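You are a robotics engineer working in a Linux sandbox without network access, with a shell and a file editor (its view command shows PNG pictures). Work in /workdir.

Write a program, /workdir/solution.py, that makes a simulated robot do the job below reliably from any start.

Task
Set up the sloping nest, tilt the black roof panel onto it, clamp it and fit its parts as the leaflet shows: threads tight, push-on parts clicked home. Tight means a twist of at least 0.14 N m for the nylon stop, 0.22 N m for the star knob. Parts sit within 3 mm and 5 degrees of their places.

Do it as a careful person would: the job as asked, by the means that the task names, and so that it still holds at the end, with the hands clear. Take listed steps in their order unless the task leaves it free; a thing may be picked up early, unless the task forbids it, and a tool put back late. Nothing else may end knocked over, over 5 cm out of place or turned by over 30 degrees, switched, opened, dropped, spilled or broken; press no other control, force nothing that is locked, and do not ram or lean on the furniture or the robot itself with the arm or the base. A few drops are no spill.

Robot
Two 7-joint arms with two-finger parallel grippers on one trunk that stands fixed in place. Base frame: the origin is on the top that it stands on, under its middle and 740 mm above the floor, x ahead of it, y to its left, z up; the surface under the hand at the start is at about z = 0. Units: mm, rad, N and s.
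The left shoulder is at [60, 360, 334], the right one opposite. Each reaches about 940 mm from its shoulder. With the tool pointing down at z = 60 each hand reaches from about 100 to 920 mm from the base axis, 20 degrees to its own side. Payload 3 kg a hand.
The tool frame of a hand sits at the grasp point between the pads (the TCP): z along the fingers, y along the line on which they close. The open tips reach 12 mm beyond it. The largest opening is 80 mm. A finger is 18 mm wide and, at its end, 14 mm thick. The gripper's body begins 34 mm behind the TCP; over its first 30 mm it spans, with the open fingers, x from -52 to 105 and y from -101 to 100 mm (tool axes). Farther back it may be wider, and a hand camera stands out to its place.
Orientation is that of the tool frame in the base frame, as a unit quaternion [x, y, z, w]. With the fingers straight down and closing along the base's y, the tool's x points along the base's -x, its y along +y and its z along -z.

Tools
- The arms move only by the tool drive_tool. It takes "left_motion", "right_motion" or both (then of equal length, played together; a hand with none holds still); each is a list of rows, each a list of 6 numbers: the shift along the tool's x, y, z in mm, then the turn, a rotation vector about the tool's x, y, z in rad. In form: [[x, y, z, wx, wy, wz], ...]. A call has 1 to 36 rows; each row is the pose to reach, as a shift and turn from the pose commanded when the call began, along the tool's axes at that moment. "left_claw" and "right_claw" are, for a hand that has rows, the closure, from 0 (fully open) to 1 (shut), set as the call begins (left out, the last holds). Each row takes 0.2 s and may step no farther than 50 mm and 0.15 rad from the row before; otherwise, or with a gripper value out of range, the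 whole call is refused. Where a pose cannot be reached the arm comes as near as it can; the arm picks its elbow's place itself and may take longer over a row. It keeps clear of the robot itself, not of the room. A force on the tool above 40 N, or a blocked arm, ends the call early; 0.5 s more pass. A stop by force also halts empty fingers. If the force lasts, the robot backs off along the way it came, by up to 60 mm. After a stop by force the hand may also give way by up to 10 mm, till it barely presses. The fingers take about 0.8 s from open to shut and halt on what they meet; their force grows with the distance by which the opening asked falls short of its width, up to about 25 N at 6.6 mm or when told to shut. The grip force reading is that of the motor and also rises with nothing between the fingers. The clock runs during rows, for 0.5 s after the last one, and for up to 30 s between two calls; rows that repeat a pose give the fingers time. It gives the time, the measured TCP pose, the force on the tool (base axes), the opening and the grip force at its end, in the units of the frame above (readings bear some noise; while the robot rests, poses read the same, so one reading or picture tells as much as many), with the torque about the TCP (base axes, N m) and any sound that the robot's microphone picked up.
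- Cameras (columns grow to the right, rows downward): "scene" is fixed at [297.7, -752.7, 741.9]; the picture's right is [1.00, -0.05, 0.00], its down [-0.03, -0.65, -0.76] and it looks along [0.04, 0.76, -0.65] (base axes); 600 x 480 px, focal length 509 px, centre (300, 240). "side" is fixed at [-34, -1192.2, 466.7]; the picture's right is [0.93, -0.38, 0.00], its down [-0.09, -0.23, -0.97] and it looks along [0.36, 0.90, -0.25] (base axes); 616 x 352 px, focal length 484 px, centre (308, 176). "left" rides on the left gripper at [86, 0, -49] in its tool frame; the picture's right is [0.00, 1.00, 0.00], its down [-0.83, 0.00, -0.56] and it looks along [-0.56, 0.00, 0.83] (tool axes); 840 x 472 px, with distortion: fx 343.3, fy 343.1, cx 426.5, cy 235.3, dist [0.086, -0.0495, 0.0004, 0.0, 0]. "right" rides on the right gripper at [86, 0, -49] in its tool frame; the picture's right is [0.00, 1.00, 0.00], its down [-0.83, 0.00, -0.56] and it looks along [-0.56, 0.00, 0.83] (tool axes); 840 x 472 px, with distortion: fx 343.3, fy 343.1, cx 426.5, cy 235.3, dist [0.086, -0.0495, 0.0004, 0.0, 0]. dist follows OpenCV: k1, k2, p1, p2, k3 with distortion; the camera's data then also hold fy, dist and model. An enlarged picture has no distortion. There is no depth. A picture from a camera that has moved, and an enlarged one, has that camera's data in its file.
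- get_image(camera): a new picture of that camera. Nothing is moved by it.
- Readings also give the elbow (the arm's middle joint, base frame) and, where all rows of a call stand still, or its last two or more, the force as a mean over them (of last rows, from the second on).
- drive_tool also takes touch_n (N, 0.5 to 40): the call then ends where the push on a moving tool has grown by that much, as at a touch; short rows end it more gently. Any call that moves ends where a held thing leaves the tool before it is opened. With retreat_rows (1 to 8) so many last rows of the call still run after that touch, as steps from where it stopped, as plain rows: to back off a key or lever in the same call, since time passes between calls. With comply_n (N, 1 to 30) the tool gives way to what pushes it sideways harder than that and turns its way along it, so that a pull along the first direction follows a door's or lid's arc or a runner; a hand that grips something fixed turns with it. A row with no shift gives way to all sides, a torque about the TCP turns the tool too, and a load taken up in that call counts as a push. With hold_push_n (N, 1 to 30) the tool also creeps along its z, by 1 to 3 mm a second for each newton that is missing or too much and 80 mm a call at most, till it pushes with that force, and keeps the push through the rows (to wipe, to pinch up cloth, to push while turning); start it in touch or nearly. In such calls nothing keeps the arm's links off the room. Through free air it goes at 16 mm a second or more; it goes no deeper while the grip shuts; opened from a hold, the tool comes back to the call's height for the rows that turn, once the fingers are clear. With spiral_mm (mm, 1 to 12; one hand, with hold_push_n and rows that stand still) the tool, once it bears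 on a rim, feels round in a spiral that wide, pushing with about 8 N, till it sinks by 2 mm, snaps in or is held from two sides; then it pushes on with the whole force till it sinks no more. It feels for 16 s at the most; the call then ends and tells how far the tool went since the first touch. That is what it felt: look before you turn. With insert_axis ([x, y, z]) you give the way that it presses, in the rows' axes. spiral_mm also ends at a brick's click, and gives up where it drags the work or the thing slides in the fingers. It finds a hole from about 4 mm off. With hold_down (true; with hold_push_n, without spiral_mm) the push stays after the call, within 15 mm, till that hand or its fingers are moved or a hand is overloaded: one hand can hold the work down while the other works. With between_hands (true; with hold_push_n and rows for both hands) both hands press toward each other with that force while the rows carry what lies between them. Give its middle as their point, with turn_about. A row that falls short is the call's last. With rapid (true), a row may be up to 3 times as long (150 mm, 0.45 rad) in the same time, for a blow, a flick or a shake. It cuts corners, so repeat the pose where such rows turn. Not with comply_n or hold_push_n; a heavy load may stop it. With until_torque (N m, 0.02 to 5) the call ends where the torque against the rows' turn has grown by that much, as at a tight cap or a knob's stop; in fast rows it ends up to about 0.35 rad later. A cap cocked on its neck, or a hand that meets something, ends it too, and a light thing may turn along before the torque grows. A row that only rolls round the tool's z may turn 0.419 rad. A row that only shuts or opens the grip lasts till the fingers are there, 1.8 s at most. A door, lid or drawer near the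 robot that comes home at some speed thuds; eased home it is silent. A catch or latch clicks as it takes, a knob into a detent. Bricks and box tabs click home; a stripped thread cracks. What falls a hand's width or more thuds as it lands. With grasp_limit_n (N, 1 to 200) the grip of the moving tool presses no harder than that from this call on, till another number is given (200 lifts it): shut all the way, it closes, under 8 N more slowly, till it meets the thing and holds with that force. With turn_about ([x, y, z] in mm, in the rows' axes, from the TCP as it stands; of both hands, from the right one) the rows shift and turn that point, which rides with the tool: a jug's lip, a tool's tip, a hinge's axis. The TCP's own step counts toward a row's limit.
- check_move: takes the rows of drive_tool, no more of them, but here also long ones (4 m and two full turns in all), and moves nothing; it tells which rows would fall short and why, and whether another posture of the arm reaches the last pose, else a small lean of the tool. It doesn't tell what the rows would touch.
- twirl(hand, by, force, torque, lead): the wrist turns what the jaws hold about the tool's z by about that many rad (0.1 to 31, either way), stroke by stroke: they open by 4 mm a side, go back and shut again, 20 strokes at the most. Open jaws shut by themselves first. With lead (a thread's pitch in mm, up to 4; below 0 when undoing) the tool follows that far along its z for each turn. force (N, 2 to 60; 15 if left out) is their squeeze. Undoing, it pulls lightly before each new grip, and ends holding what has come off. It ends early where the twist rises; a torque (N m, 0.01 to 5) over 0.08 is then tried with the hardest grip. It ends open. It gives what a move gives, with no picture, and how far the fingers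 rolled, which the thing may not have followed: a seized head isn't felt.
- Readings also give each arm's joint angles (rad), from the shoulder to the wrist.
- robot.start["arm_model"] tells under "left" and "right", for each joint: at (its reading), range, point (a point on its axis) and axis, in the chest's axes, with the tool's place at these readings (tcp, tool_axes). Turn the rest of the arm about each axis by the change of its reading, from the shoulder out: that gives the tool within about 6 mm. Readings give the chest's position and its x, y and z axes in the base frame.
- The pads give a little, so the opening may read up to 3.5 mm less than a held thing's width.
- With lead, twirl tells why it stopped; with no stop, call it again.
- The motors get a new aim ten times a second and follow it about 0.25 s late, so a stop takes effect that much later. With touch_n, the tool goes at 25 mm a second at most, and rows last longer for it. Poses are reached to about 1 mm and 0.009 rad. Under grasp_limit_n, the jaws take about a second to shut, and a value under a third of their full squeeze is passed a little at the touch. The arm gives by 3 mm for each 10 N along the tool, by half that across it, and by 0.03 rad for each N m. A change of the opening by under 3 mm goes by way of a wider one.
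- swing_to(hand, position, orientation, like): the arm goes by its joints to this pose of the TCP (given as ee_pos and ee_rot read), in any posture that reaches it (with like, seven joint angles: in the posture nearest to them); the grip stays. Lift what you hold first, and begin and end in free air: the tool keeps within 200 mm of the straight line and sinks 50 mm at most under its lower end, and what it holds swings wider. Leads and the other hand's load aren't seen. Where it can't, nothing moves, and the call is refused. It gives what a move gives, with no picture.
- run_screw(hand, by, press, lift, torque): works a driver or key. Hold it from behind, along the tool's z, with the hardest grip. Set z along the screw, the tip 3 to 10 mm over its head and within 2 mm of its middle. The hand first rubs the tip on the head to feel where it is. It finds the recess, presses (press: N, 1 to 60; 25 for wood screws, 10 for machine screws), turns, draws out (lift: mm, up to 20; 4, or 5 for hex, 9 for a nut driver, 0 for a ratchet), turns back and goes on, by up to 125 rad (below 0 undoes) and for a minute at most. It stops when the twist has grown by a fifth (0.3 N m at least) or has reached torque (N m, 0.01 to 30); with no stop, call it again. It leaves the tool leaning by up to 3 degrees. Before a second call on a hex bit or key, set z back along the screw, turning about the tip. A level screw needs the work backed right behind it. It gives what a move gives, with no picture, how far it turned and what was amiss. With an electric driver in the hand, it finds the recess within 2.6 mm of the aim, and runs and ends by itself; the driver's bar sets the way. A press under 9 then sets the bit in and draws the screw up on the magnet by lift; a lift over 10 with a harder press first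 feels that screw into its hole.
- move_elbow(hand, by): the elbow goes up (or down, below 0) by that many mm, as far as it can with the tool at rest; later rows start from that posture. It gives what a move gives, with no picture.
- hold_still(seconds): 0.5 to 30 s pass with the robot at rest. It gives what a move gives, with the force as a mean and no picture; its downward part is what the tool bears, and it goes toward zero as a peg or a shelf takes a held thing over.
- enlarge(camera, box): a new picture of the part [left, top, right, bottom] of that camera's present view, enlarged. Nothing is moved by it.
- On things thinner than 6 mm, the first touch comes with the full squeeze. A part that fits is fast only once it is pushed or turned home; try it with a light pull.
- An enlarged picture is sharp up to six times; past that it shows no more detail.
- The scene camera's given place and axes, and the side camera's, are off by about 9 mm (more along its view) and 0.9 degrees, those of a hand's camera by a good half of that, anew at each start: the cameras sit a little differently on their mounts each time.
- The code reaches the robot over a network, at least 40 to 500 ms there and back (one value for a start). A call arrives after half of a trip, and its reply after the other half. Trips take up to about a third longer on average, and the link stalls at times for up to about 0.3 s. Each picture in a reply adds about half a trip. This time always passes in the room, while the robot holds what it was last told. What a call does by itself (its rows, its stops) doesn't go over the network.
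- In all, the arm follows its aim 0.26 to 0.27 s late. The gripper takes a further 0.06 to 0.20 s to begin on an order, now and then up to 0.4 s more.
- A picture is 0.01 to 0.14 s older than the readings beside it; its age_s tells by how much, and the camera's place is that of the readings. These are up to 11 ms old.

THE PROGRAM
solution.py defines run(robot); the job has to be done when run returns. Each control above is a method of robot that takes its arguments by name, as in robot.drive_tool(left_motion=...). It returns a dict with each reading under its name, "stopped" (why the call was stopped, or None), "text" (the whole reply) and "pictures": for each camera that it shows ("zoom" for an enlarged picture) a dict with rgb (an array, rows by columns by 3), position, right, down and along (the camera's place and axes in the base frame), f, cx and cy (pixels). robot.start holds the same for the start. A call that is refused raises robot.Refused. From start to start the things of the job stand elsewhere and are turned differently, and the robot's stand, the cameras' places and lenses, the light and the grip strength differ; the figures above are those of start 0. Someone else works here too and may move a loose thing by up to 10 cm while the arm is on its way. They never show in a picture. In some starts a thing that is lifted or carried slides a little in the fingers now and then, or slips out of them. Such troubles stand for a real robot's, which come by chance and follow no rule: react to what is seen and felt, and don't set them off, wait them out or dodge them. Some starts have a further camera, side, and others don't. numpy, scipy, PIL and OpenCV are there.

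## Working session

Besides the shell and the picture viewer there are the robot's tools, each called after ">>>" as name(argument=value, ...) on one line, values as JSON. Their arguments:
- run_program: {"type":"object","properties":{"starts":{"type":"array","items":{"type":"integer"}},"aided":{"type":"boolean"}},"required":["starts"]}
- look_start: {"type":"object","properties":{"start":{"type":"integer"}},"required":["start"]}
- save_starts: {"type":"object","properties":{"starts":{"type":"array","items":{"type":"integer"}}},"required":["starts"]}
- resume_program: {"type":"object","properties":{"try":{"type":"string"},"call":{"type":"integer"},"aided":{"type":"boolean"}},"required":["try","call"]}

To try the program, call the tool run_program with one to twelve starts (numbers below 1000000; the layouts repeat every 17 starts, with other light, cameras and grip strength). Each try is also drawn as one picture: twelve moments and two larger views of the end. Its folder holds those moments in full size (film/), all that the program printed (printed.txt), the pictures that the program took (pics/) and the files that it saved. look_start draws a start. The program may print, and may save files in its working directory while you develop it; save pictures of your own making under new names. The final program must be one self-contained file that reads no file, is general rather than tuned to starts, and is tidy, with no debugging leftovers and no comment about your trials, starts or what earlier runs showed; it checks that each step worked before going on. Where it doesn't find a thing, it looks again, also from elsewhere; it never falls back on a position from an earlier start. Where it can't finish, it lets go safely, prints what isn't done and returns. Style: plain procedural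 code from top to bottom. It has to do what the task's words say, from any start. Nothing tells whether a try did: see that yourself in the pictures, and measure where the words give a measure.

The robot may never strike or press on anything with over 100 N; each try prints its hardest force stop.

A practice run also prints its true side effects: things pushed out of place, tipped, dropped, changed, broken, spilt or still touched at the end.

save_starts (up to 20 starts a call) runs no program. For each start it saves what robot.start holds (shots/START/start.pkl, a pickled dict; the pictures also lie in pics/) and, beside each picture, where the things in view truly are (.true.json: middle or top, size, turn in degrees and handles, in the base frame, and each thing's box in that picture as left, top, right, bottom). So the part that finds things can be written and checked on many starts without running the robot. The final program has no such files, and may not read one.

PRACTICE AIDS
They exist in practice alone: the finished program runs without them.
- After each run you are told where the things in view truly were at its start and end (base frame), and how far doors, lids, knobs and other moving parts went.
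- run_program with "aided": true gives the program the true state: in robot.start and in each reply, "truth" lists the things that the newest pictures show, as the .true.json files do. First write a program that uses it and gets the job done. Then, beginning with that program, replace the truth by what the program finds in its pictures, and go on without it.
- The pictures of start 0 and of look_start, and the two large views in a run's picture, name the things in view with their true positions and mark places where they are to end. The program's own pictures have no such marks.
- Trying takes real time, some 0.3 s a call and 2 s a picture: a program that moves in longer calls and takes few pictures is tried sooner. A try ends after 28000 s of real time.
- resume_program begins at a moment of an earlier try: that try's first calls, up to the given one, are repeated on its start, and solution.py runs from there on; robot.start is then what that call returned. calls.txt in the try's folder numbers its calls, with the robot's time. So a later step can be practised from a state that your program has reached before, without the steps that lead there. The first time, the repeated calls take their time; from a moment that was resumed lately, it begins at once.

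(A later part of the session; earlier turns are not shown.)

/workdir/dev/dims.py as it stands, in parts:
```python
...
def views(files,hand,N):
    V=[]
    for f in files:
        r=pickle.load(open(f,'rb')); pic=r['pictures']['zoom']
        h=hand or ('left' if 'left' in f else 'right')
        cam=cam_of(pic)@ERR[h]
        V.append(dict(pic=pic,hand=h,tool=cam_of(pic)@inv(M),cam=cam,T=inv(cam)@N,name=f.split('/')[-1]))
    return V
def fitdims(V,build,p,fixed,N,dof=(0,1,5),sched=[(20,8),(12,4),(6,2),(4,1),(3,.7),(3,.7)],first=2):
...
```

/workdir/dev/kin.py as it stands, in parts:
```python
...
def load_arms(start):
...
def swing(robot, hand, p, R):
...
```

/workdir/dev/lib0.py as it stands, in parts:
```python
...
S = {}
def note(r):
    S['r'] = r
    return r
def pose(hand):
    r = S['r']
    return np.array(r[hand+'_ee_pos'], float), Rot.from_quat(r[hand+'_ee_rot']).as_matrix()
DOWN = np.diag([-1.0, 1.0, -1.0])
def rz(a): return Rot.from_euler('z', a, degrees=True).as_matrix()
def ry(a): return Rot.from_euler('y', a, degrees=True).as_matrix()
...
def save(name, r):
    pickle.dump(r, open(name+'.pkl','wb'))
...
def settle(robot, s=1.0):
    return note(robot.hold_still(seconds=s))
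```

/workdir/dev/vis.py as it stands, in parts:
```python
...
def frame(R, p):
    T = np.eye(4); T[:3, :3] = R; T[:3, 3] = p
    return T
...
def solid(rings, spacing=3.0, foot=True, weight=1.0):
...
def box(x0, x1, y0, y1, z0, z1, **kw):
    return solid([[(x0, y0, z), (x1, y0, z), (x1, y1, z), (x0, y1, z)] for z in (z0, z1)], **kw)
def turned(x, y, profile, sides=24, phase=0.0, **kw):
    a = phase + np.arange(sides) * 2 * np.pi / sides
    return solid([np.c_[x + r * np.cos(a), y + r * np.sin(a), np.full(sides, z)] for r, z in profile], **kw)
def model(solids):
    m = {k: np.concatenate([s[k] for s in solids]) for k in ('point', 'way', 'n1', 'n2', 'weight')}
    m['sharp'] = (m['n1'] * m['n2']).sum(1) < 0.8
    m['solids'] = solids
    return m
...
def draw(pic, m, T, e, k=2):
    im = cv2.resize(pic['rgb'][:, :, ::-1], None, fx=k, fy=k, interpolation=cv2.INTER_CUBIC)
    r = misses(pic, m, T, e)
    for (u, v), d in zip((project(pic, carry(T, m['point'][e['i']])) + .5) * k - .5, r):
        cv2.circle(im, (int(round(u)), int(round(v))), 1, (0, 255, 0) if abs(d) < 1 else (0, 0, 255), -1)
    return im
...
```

View /workdir/v/a.png

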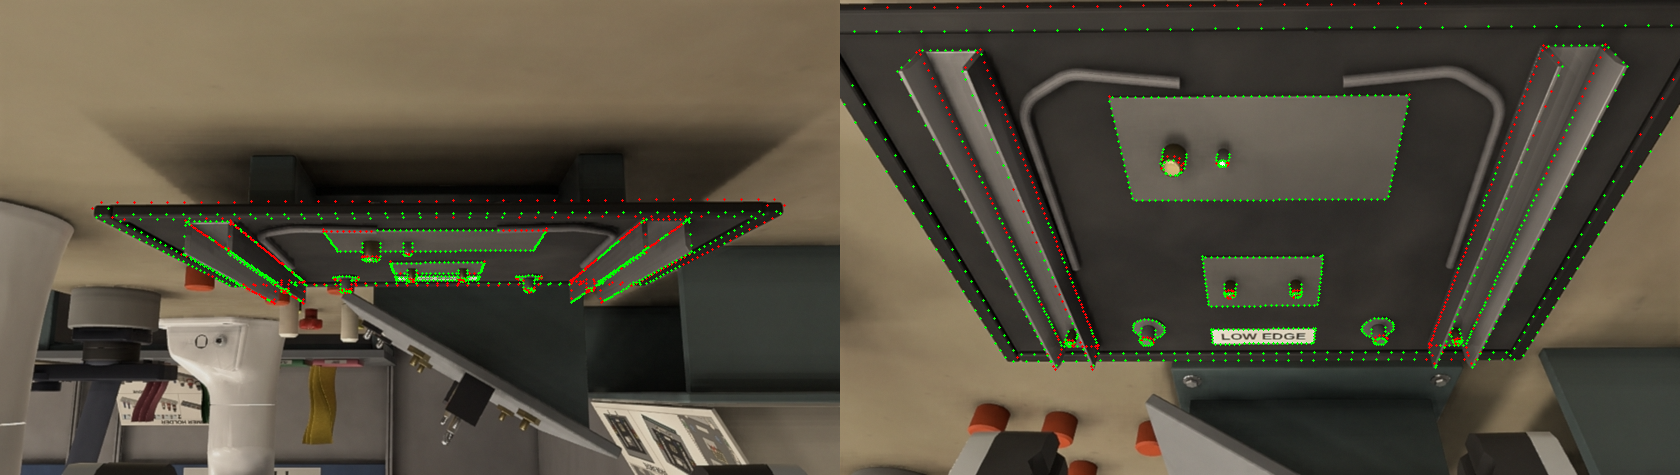

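```bash
cd /workdir/dev; cat > dims2.py <<'EOF'
from dims import *
import dims
def at(x,y,a,z=0): return frame(Rot.from_euler('z',a,degrees=True).as_matrix(),[x,y,z])
N=at(395,405,90,35)
V=views(sorted(glob.glob('../runs/004_start0/P_*.pkl'))+['../runs/004_start0/H4.pkl']+sorted(glob.glob('../runs/003_start0/pan?_z?.pkl')),'left',N)
fitdims(V,panel,dict(px=105,py=160,t=4,l0=-89,l1=-75,lv=30,e0=-52,e1=-14,ev=30,eh=6,f0=22,f1=72,fa=-56,fb=58,mx=47,my=36,mr=5,mh=17,nx=47,ny=16,nr=2.5,nh=13,rw=8,rh=6.5,rl=90,ry=110,ro=10.3,wt=2,wh=21,fh=5.5,ax=-74,ay=110,ar=3,ah=15,bx=-72,by=66,bR=9,bH=6,br=4,bh=16,cx=-33,cy=17,cr=3,ch=15),(),N,dof=(0,1,5),sched=[(2,.5)]*4,first=1)
F=sorted(glob.glob('../runs/003_start0/mot?_z?.pkl')+glob.glob('../runs/003_start0/p?_z?.pkl')+glob.glob('../runs/003_start0/nest4_z?.pkl')+glob.glob('../runs/004_start0/N_right*.pkl'))
def lying(x,z,profile,**kw):
    a=np.arange(24)*2*np.pi/24
    return solid([np.c_[x+r*np.cos(a),np.full(24,y),z+r*np.sin(a)] for r,y in profile],**kw)
def motor(p):
    globals().update(p)
    return model([box(-a,a,-b,b,0,h,foot=False),turned(0,cy,[(cr,h),(cr,ch)]),lying(0,mz,[(mr,-b),(mr,-ml+2),(mr-2,-ml)],foot=False),lying(0,mz,[(sr,-ml),(sr,-sl)],foot=False)])
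def ecu(p):
    globals().update(p)
    return model([box(-a,a,-b,b,0,h)]+[box(-fl,fl,(k-3.5)*fp-fw,(k-3.5)*fp+fw,h,h+fh,foot=False) for k in range(8)])
def slider(p):
    globals().update(p)
    return model([box(-a,a,-b,b,0,h),box(-c,c,-d,d,h,H,foot=False)])
def bar(p):
    globals().update(p)
    return model([box(-a,a,-y0,y1,0,h),box(-a,a,-y2,-y0,0,h),turned(0,0,[(r1,h),(r1,h+.1)],foot=False),turned(0,y3,[(r2,h),(r2,h+.1)],foot=False)])
def spout(p):
    globals().update(p)
    return model([turned(0,0,[(r,0),(r,h)]),turned(0,0,[(r1,h1),(r2,h2)]),turned(0,0,[(r1,h2),(r3,H)]),turned(0,0,[(r4,H),(r4,H+.1)],foot=False)])
def cyl(p):
    globals().update(p)
    return model([turned(0,0,[(r,0),(r,h-c),(r-d,h)])])
def knob(p):
    globals().update(p)
    return model([turned(0,0,[(r,0),(r,h)]),turned(0,0,[(R,h),(R,H)],weight=0),turned(0,0,[(cr,H),(cr,ch)],foot=False)]+[turned(L*np.cos(k*np.pi/3),L*np.sin(k*np.pi/3),[(lr,h),(lr,H-1.5),(lr-1.5,H)],12) for k in range(6)])
ims=[]
for build,p,fixed,N,dof,show in [
 (motor,dict(a=21,b=23,h=28,cy=4,cr=15,ch=32,mz=15,mr=15,ml=79,sr=5,sl=84),(),at(586,-211,4),(0,1,5),('mot0_z0','mot1_z0')),
 (ecu,dict(a=18,b=29,h=20,fl=13,fp=6,fw=1,fh=1),(),at(546,-336,27),(0,1,5),('mot0_z1','mot1_z1')),
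 (slider,dict(a=22,b=8,h=14,c=12,d=6,H=36),('H',),at(306,-306,-11),(0,1,5),('p0_z3',)),
 (slider,dict(a=22,b=8,h=14,c=12,d=6,H=36),('H',),at(413,-352,-36),(0,1,5),('p1_z2',)),
 (bar,dict(a=11,y0=20,y1=26,y2=28,h=14,r1=5,r2=3.3,y3=18),('h',),at(252,-317,190),(0,1,5),('p1_z3',)),
 (spout,dict(r=9.5,h=16,r1=7,h1=19,r2=5.5,h2=26,r3=5.5,H=34,r4=3.7),('H',),at(444,-216,0),(0,1),('p0_z2',)),
 (cyl,dict(r=8,h=34,c=2,d=2),('h',),at(312,-256,0),(0,1),('p1_z0',)),
 (cyl,dict(r=12,h=52,c=3,d=3),('h',),at(272,-118,0),(0,1),('nest4_z0',)),
 (cyl,dict(r=14,h=22,c=2,d=2),('h',),at(211,50,0),(0,1),()),
 (knob,dict(r=9,h=14,R=14,H=28,cr=6,ch=29,L=12,lr=5.5),(),at(319,-200,-109),(0,1,5),('p0_z1','p1_z1'))]:
    V=views(F,'right',N)
    m,N=fitdims(V,build,p,fixed,N,dof,sched=[(10,4),(6,2),(4,1.5),(3,1),(3,.7),(2,.5)],first=1)
    ims+=[draw(w['pic'],m,w['T'],w['e'],1) for w in V if w['name'][:-4] in show]
cv2.imwrite('../v/a.png',cv2.resize(np.vstack([np.hstack(ims[i:i+3]) for i in range(0,12,3)]),None,fx=.7,fy=.7,interpolation=cv2.INTER_AREA))
EOF
python3 dims2.py
```

```text
[394.99 405.24  35.  ] [ 0.  0. 90.] {'px': 104.96, 'py': 159.85, 't': 4.2, 'l0': -89.49, 'l1': -74.71, 'lv': 30.4, 'e0': -51.91, 'e1': -13.98, 'ev': 29.95, 'eh': 6.03, 'f0': 22.23, 'f1': 72.11, 'fa': -56.01, 'fb': 57.96, 'mx': 47.05, 'my': 35.92, 'mr': 5.04, 'mh': 16.6, 'nx': 47.07, 'ny': 16.0, 'nr': 2.49, 'nh': 13.32, 'rw': 7.68, 'rh': 5.9, 'rl': 90.2, 'ry': 110.12, 'ro': 10.82, 'wt': 1.95, 'wh': 20.92, 'fh': 5.84, 'ax': -73.98, 'ay': 109.84, 'ar': 2.91, 'ah': 15.76, 'bx': -72.06, 'by': 66.06, 'bR': 9.12, 'bH': 6.09, 'br': 4.14, 'bh': 15.89, 'cx': -32.97, 'cy': 17.01, 'cr': 3.03, 'ch': 14.88}
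[ 586.65 -210.48    0.  ] [0.   0.   1.99] {'a': 20.93, 'b': 22.98, 'h': 27.78, 'cy': 4.38, 'cr': 15.88, 'ch': 31.84, 'mz': 12.34, 'mr': 15.37, 'ml': 79.36, 'sr': 5.91, 'sl': 84.0}
[ 546.21 -335.71    0.  ] [ 0.    0.   26.69] {'a': 18.29, 'b': 30.03, 'h': 18.3, 'fl': 14.21, 'fp': 6.02, 'fw': 1.82, 'fh': 3.73}
[ 305.65 -305.23    0.  ] [  0.    0.  -10.8] {'a': 21.98, 'b': 8.0, 'h': 14.22, 'c': 11.48, 'd': 5.96, 'H': 36.0}
[ 412.71 -351.47    0.  ] [  0.     0.   -35.73] {'a': 21.97, 'b': 8.16, 'h': 14.42, 'c': 11.45, 'd': 5.92, 'H': 36.0}
[ 251.61 -316.85    0.  ] [  -0.     -0.   -170.21] {'a': 10.86, 'y0': 19.97, 'y1': 25.94, 'y2': 27.82, 'h': 14.0, 'r1': 4.8, 'r2': 3.3, 'y3': 17.96}
[ 444.12 -215.69    0.  ] [0. 0. 0.] {'r': 9.47, 'h': 15.93, 'r1': 7.45, 'h1': 20.93, 'r2': 6.1, 'h2': 26.95, 'r3': 5.86, 'H': 34.0, 'r4': 4.2}
[ 312.1  -255.18    0.  ] [0. 0. 0.] {'r': 7.99, 'h': 34.0, 'c': 2.02, 'd': 1.95}
[ 271.28 -118.51    0.  ] [0. 0. 0.] {'r': 12.05, 'h': 52.0, 'c': 3.63, 'd': 2.63}
[210.01  50.46   0.  ] [0. 0. 0.] {'r': 13.85, 'h': 22.0, 'c': 2.43, 'd': 1.4}
[ 319.1  -199.68    0.  ] [  -0.     -0.   -108.85] {'r': 9.29, 'h': 17.06, 'R': 14.0, 'H': 29.34, 'cr': 5.96, 'ch': 29.41, 'L': 10.52, 'lr': 6.6}
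```

View /workdir/v/a.png

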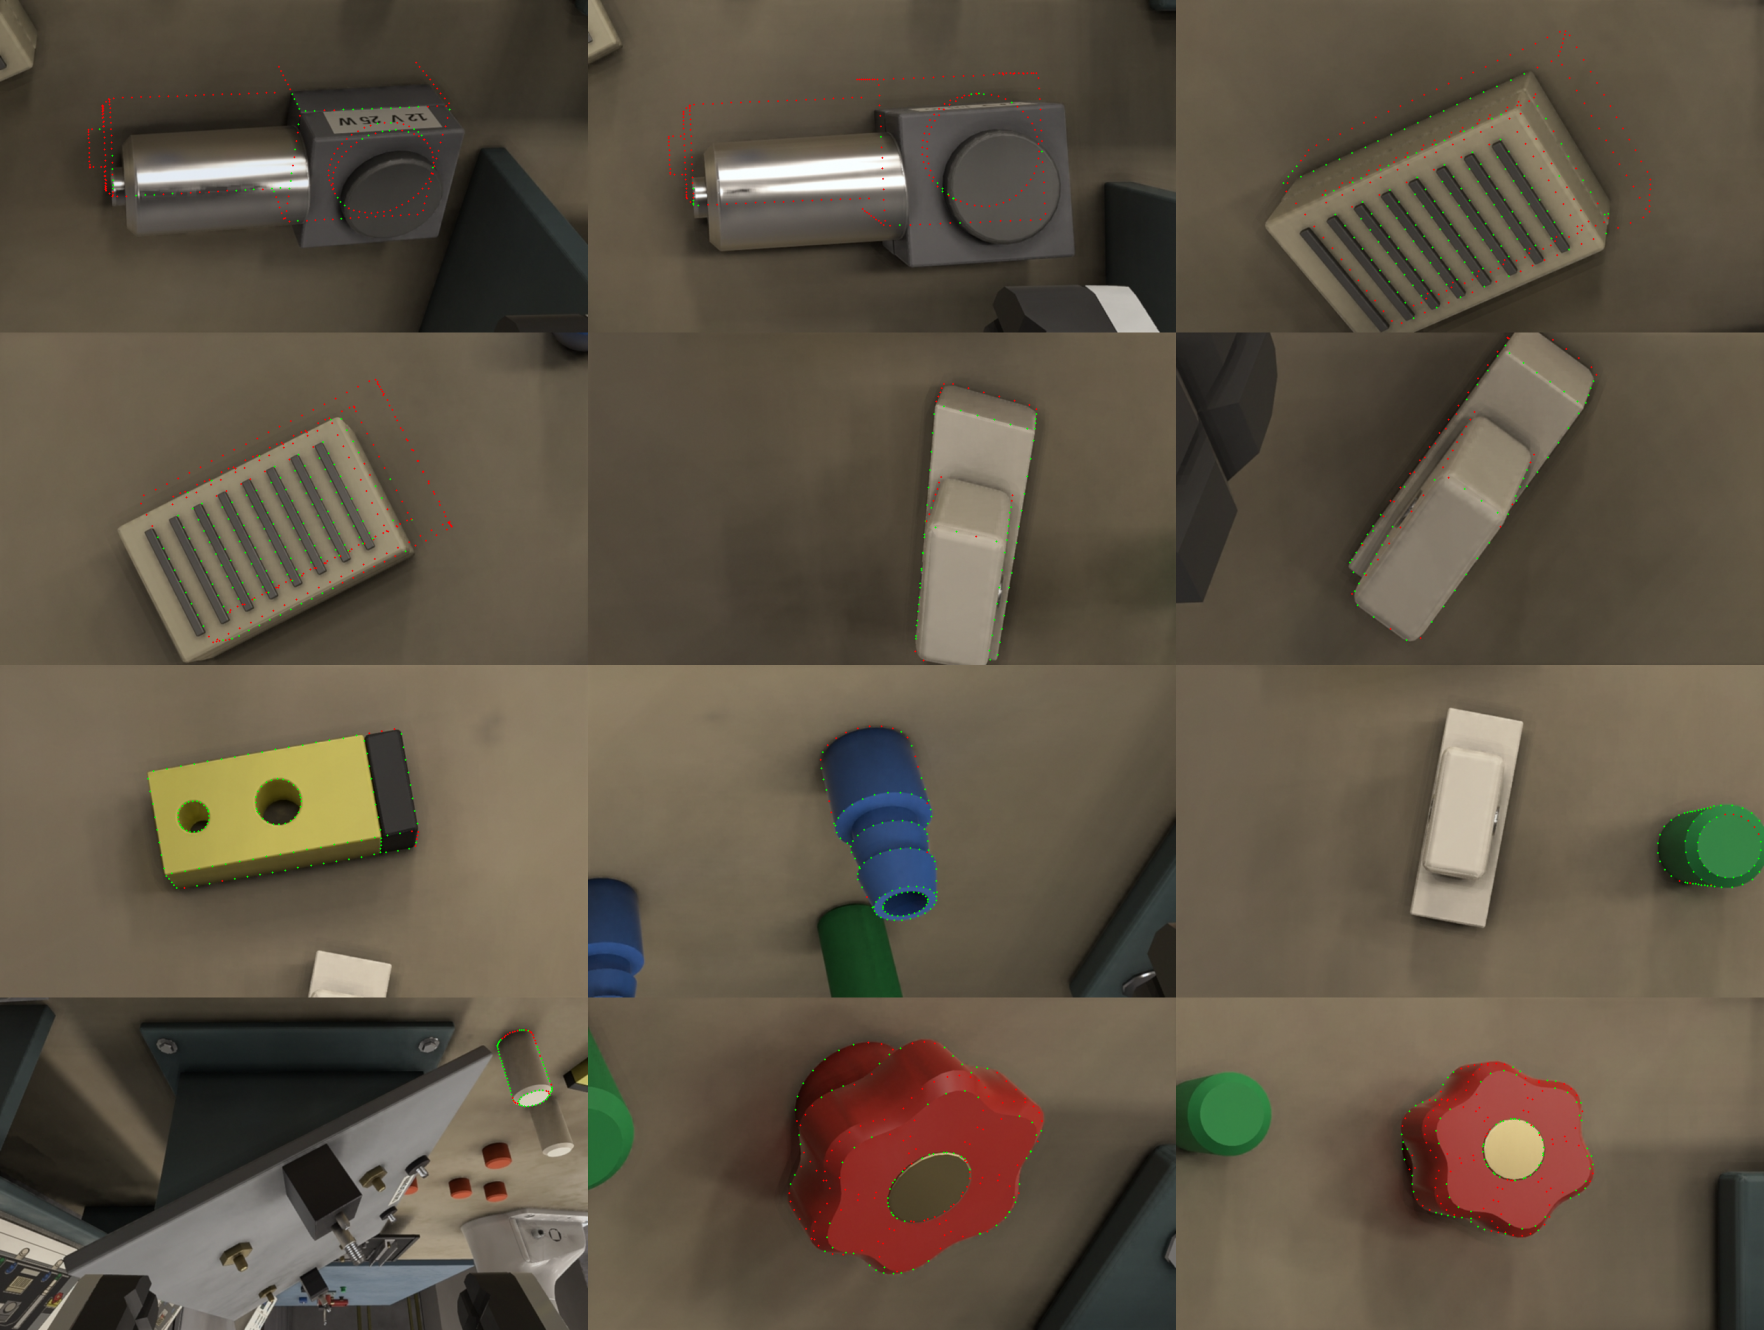

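```bash
cd /workdir/dev; python3 - <<'EOF'
s=open('dims2.py').read()
s=s.replace("at(586,-211,4)","at(595,-204.5,3.5)").replace("at(546,-336,27)","at(550.5,-340.5,27)").replace("cr=15,ch=32,mz=15,mr=15,ml=79,sr=5,sl=84","cr=15,ch=32,mz=15,mr=15,ml=80,sr=5.5,sl=85").replace('fw=1,fh=1','fw=1.2,fh=1')
s=s.replace("fitdims(V,panel","0 and fitdims(V,panel").replace("('p0_z1','p1_z1'))]:","('p0_z1','p1_z1'))][:2]:").replace("np.hstack(ims[i:i+3]) for i in range(0,12,3)","np.hstack(ims[i:i+2]) for i in (0,2)")
open('dims3.py','w').write(s)
EOF
python3 dims3.py
```

```text
[ 596.75 -203.32    0.  ] [0.   0.   3.55] {'a': 22.06, 'b': 23.84, 'h': 27.46, 'cy': 3.42, 'cr': 15.36, 'ch': 32.41, 'mz': 16.19, 'mr': 16.06, 'ml': 79.99, 'sr': 5.99, 'sl': 84.28}
[ 551.74 -340.41    0.  ] [ 0.   0.  26.7] {'a': 16.87, 'b': 28.94, 'h': 22.71, 'fl': 12.72, 'fp': 5.99, 'fw': 0.95, 'fh': -0.08}
```

View /workdir/v/a.png

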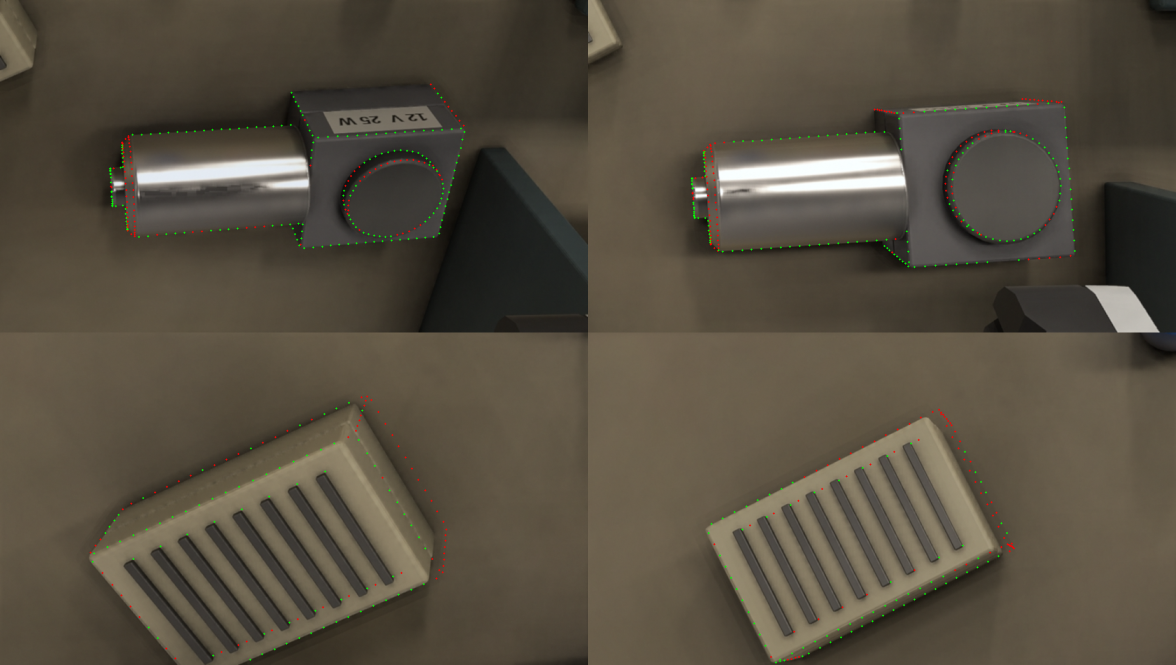

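```bash
cd /workdir; cat > dev/exp.py <<'EOF'
np.set_printoptions(precision=2,suppress=True,linewidth=170)
inv=np.linalg.inv
NEST=frame(ry(-30),[430,50,112.3])
def sh(x,y,z): return frame(np.eye(3),[x,y,z])
def cur(hand):
    p,R=pose(hand); return frame(R,p)
KNOWN=('time_s','left_','right_','chest','left j','right j')
def extra(r): return [l for l in r['text'].split('\n') if not l.startswith(KNOWN)]
def rep(tag,hand,ref):
    r=S['r']; d=inv(ref)@cur(hand)
    print(tag,r['time_s'],'d',d[:3,3],np.degrees(Rot.from_matrix(d[:3,:3]).as_rotvec()),'F',ref[:3,:3].T@r[hand+'_contact_force'],'M',ref[:3,:3].T@r[hand+'_wrist_torque'],'w',r[hand+'_width'],r[hand+'_grip_force'],extra(r))
def go(robot,hand,T,tag='go',step=40,hold=0,**kw):
    d=inv(cur(hand))@T; x=np.r_[d[:3,3],Rot.from_matrix(d[:3,:3]).as_rotvec()]
    n=int(max(1,np.ceil(np.linalg.norm(x[:3])/step),np.ceil(np.linalg.norm(x[3:])/(0.14*step/45))))
    n=min(n,36-hold)
    rows=[[float(v) for v in x*min(1,(i+1)/n)] for i in range(n+hold)]
    note(robot.drive_tool(**{hand+'_motion':rows},**kw)); rep(tag,hand,T)
def rel(robot,hand,rows,ref,tag,**kw):
    note(robot.drive_tool(**{hand+'_motion':rows},**kw)); rep(tag,hand,ref)
Z=[[0]*6]
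def claw(robot,hand,w,ref,**kw): rel(robot,hand,Z,ref,'claw',**{hand+'_claw':1-w/80},**kw)
def sw(robot,hand,T): return swing(robot,hand,T[:3,3],T[:3,:3])
def snap(robot,hand,name,box=(216,236,636,472)):
    r=robot.enlarge(camera=hand,box=list(box)); r['state']=S['r']; save(name,r)
def pick(robot,hand,x,y,z,yaw,w,name):
    G=frame(rz(yaw)@DOWN,[x,y,z])
    sw(robot,hand,G@sh(0,0,-200)); go(robot,hand,G@sh(0,0,-40),**{hand+'_claw':1-w/80}); snap(robot,hand,name+'_a',(216,150,636,386))
    go(robot,hand,G,step=15); go(robot,hand,G,'fix'); snap(robot,hand,name+'_b')
    claw(robot,hand,0,G); snap(robot,hand,name+'_c'); go(robot,hand,G@sh(0,0,-200),'lift'); snap(robot,hand,name+'_d')
EOF
cat dev/lib0.py dev/kin.py dev/exp.py > solution.py; cat >> solution.py <<'EOF'
def run(robot):
    note(robot.start); load_arms(robot.start)
    swing(robot,'left',[350,600,350],DOWN)
    h='right'
    for k,((x,y),(u,v),off) in enumerate([((210.5,50),(60,110),0),((216,150),(60,-110),1.0),((161,163),(-60,110),2.0),((295,133),(-60,-110),3.0)]):
        print('--- pad',k)
        pick(robot,h,x,y,17 if k<3 else 20,0 if k!=2 else 60,44,f'pad{k}')
        G=NEST@frame(DOWN,[u+off,v,5+(17 if k<3 else 20)])
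        sw(robot,h,G@sh(0,0,-90)); go(robot,h,G@sh(0,0,-16))
        for i in range(3 if k==0 else 1): go(robot,h,G@sh(0,0,-16),'fix')
        snap(robot,h,f'pad{k}_e')
        go(robot,h,G@sh(0,0,3),'touch',step=3,touch_n=4); rep('  ',h,G)
        if k<2:
            rel(robot,h,Z*8,G,'push',hold_push_n=10); rel(robot,h,Z*8,G,'push',hold_push_n=25)
        else: rel(robot,h,Z*8,G,'spiral',hold_push_n=25,spiral_mm=5)
        snap(robot,h,f'pad{k}_f')
        claw(robot,h,44,G); snap(robot,h,f'pad{k}_g'); go(robot,h,G@sh(0,0,-90))
    for k,((x,y),v) in enumerate([((205,-38),70),((271.5,-118.3),-70)]):
        print('--- stop',k)
        pick(robot,h,x,y,40,0,40,f'stop{k}')
        G=NEST@frame(DOWN,[-117.7,v,5+40])
        sw(robot,h,G@sh(0,0,-90)); go(robot,h,G@sh(0,0,-16)); go(robot,h,G@sh(0,0,-16),'fix'); snap(robot,h,f'stop{k}_e')
        go(robot,h,G@sh(0,0,3),'touch',step=3,touch_n=4); rep('  ',h,G)
        if k: rel(robot,h,Z*8,G,'spiral',hold_push_n=8,spiral_mm=3)
        for i in range(2):
            note(robot.twirl(hand=h,by=31,force=20,torque=0.2,lead=1.5)); rep('twirl',h,G)
        snap(robot,h,f'stop{k}_f')
        go(robot,h,G@sh(0,0,-90))
    swing(robot,'right',[350,-350,350],DOWN)
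    h='left'; print('--- panel')
    G=frame(rz(-90)@DOWN,[505,405,35+17])
    sw(robot,h,G@sh(0,0,-150)); go(robot,h,G@sh(0,0,-30),left_claw=1-32/80); go(robot,h,G,step=10,touch_n=8); go(robot,h,G,'fix'); claw(robot,h,0,G); snap(robot,h,'pan_a',(0,0,840,472))
    for z in (5,10,20,40):
        go(robot,h,G@sh(0,0,-z),step=5,hold=3); snap(robot,h,f'pan_{z}',(0,0,840,472))
    settle(robot,5); rep('still',h,G); snap(robot,h,f'pan_z',(0,0,840,472))
EOF
```

```text
(no output)
```

>>> run_program(starts=[0], aided=true)

```text
start 0: the program ran to its end; ended at 343 s after 141 calls; force stops 1, the hardest at 40 N; side effects: tn panel is still touched; picture: runs/005_start0/film.png
truly, at the start (base frame, mm): black roof panel middle [395.0, 405.0, 46.0], turned 0.0 degrees; clamp bar middle [194.0, -102.0, 7.0], turned -106.0 degrees; rail slider middle [413.0, -352.0, 18.0], turned -126.0 degrees; clamp bar middle [252.0, -316.0, 7.0], turned -80.0 degrees; rail slider middle [306.0, -306.0, 18.0], turned -101.0 degrees; rest pad middle [161.0, 163.0, 11.0], turned -95.0 degrees; rest pad middle [295.0, 133.0, 11.0], turned -78.0 degrees; rest pad middle [216.0, 150.0, 11.0], turned -64.0 degrees; rest pad middle [211.0, 50.0, 11.0], turned -63.0 degrees; nylon stop middle [205.0, -38.0, 26.0], turned -115.0 degrees; nylon stop middle [272.0, -118.0, 26.0], turned -94.0 degrees; star knob middle [319.0, -200.0, 15.0], turned -109.0 degrees; rail buffer middle [508.0, -207.0, 17.0], turned -67.0 degrees; drain spout middle [444.0, -216.0, 17.0], turned -80.0 degrees; star knob middle [206.0, -175.0, 15.0], turned -117.0 degrees; rail buffer middle [312.0, -256.0, 17.0], turned -61.0 degrees
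truly, at the end (base frame, mm): black roof panel middle [397.0, 406.0, 62.0], turned 0.0 degrees; clamp bar middle [194.0, -102.0, 7.0], turned -106.0 degrees; rail slider middle [413.0, -352.0, 18.0], turned -126.0 degrees; clamp bar middle [252.0, -316.0, 7.0], turned -80.0 degrees; rail slider middle [306.0, -306.0, 18.0], turned -101.0 degrees; rest pad middle [369.0, -60.0, 97.0], turned -80.0 degrees; rest pad middle [473.0, -60.0, 157.0], turned -67.0 degrees; rest pad middle [473.0, 160.0, 157.0], turned -66.0 degrees; nylon stop middle [312.0, 120.0, 81.0], turned -121.0 degrees; nylon stop middle [312.0, -20.0, 81.0], turned -86.0 degrees; star knob middle [319.0, -200.0, 15.0], turned -109.0 degrees; rail buffer middle [508.0, -207.0, 17.0], turned -67.0 degrees; drain spout middle [444.0, -216.0, 17.0], turned -80.0 degrees; star knob middle [206.0, -175.0, 15.0], turned -117.0 degrees; rail buffer middle [312.0, -256.0, 17.0], turned -61.0 degrees; drain spout middle [497.0, -268.0, 17.0], turned -56.0 degrees
got"]
spiral 230.2 d [ 0.59 -0.2  -5.51] [-0.03 -0.02 -0.11] F [ 0.2   0.7  -0.46] M [-0.01 -0.01  0.02] w 23.4 25.0 ['the right tool went since the first touch: [0.1, 0.0, 0.0]', 'stopped in row 8 (right hand): it sank and bears again, or is held from two sides; the commanded pose is now the measured one']
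twirl 292.4 d [-0.27 -0.1  -2.01] [-0.32 -0.49 70.57] F [-0.16  0.2   0.32] M [ 0.01 -0.01  0.  ] w 37.8 0.0 ['fingers rolled: 16.93', 'strokes: 6']
twirl 316.6 d [-0.34 -0.1  -0.93] [  0.27  -0.43 -62.28] F [-1.54  0.4  -0.27] M [ 0.01 -0.02 -0.  ] w 37.3 0.0 ['fingers rolled: 1.501', 'strokes: 3', 'stopped: the twist at the wrist rose to the torque asked for']
go 319.2 d [-0.15  0.5  -1.  ] [ 0.06 -0.13  0.22] F [-0.84 -0.9   0.14] M [-0.02  0.01  0.  ] w 37.3 0.1 []
swing right [ 350 -350  350] err [-0.2  0.  -0.3] [ 0.11 -0.11  0.  ] q [-0.06 -0.87  0.08  2.76  0.07  1.25 -0.03] dq 0.006 fk [-0.   0.5  0.2] None 3.0
--- panel
swing left [505. 405. 202.] err [ 0.2 -0.6  0.2] [ 0.08  0.08 -0.  ] q [-0.09 -0.09 -0.01  2.55 -0.    0.68 -1.67] dq 0.029 fk [-0.7  0.4 -0.6] None 2.2
go 326.0 d [1.6 0.2 0.4] [ 0.16  0.   -0.16] F [ 0.  -0.3 -0.1] M [-0.08  0.04  0.  ] w 31.9 0.1 []
go 327.9 d [-0.5 -0.7 -4.3] [-0.32 -0.   -0.16] F [-0.6 -0.3 -0.1] M [ 0.01 -0.03 -0.01] w 31.9 0.0 ['stops so far: 1, the hardest at 40 N', 'stopped in row 3 (left hand): the force on the tool passed its limit at 40 N (the readings are from after the stop); the commanded pose is now the measured one']
fix 328.7 d [-0.2  1.1 -3.7] [ 0.32  0.   -0.16] F [ -1.8  -3.6 -10.8] M [ 0.27  0.   -0.04] w 32.5 1.1 ['stops so far: 1, the hardest at 40 N']
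claw 329.7 d [-0.2  1.3 -4. ] [ 0.16  0.   -0.08] F [ -0.9  -4.  -11.5] M [ 0.16 -0.24  0.06] w 23.1 24.9 ['stops so far: 1, the hardest at 40 N']
go 331.3 d [0.2 1.1 1.2] [-0.16 -0.   -0.16] F [-2.5  1.6 -7.3] M [ 0.45 -0.06 -0.09] w 23.4 25.1 ['stops so far: 1, the hardest at 40 N']
go 333.0 d [ 0.1 -1.8  3.5] [-0.49 -0.    0.32] F [ 0.1 -0.1  4.7] M [-0.46 -0.05  0.  ] w 22.9 25.0 ['stops so far: 1, the hardest at 40 N']
go 335.0 d [ 0.   0.2 -0.5] [ 0.41 -0.08 -0.16] F [-1.2 -0.   5.7] M [-0.44 -0.08 -0.04] w 23.5 25.2 ['stops so far: 1, the hardest at 40 N']
go 337.1 d [0.1 0.2 0.2] [0.24 0.08 0.32] F [ 1.4 -0.9  5.2] M [-0.35  0.07 -0.02] w 24.5 24.6 ['stops so far: 1, the hardest at 40 N']
still 342.8 d [  0.1   0.2 -39.9] [0.49 0.16 0.32] F [-0.   0.2  4.5] M [-0.41  0.06  0.02] w 24.5 25.4 ['stops so far: 1, the hardest at 40 N']
```

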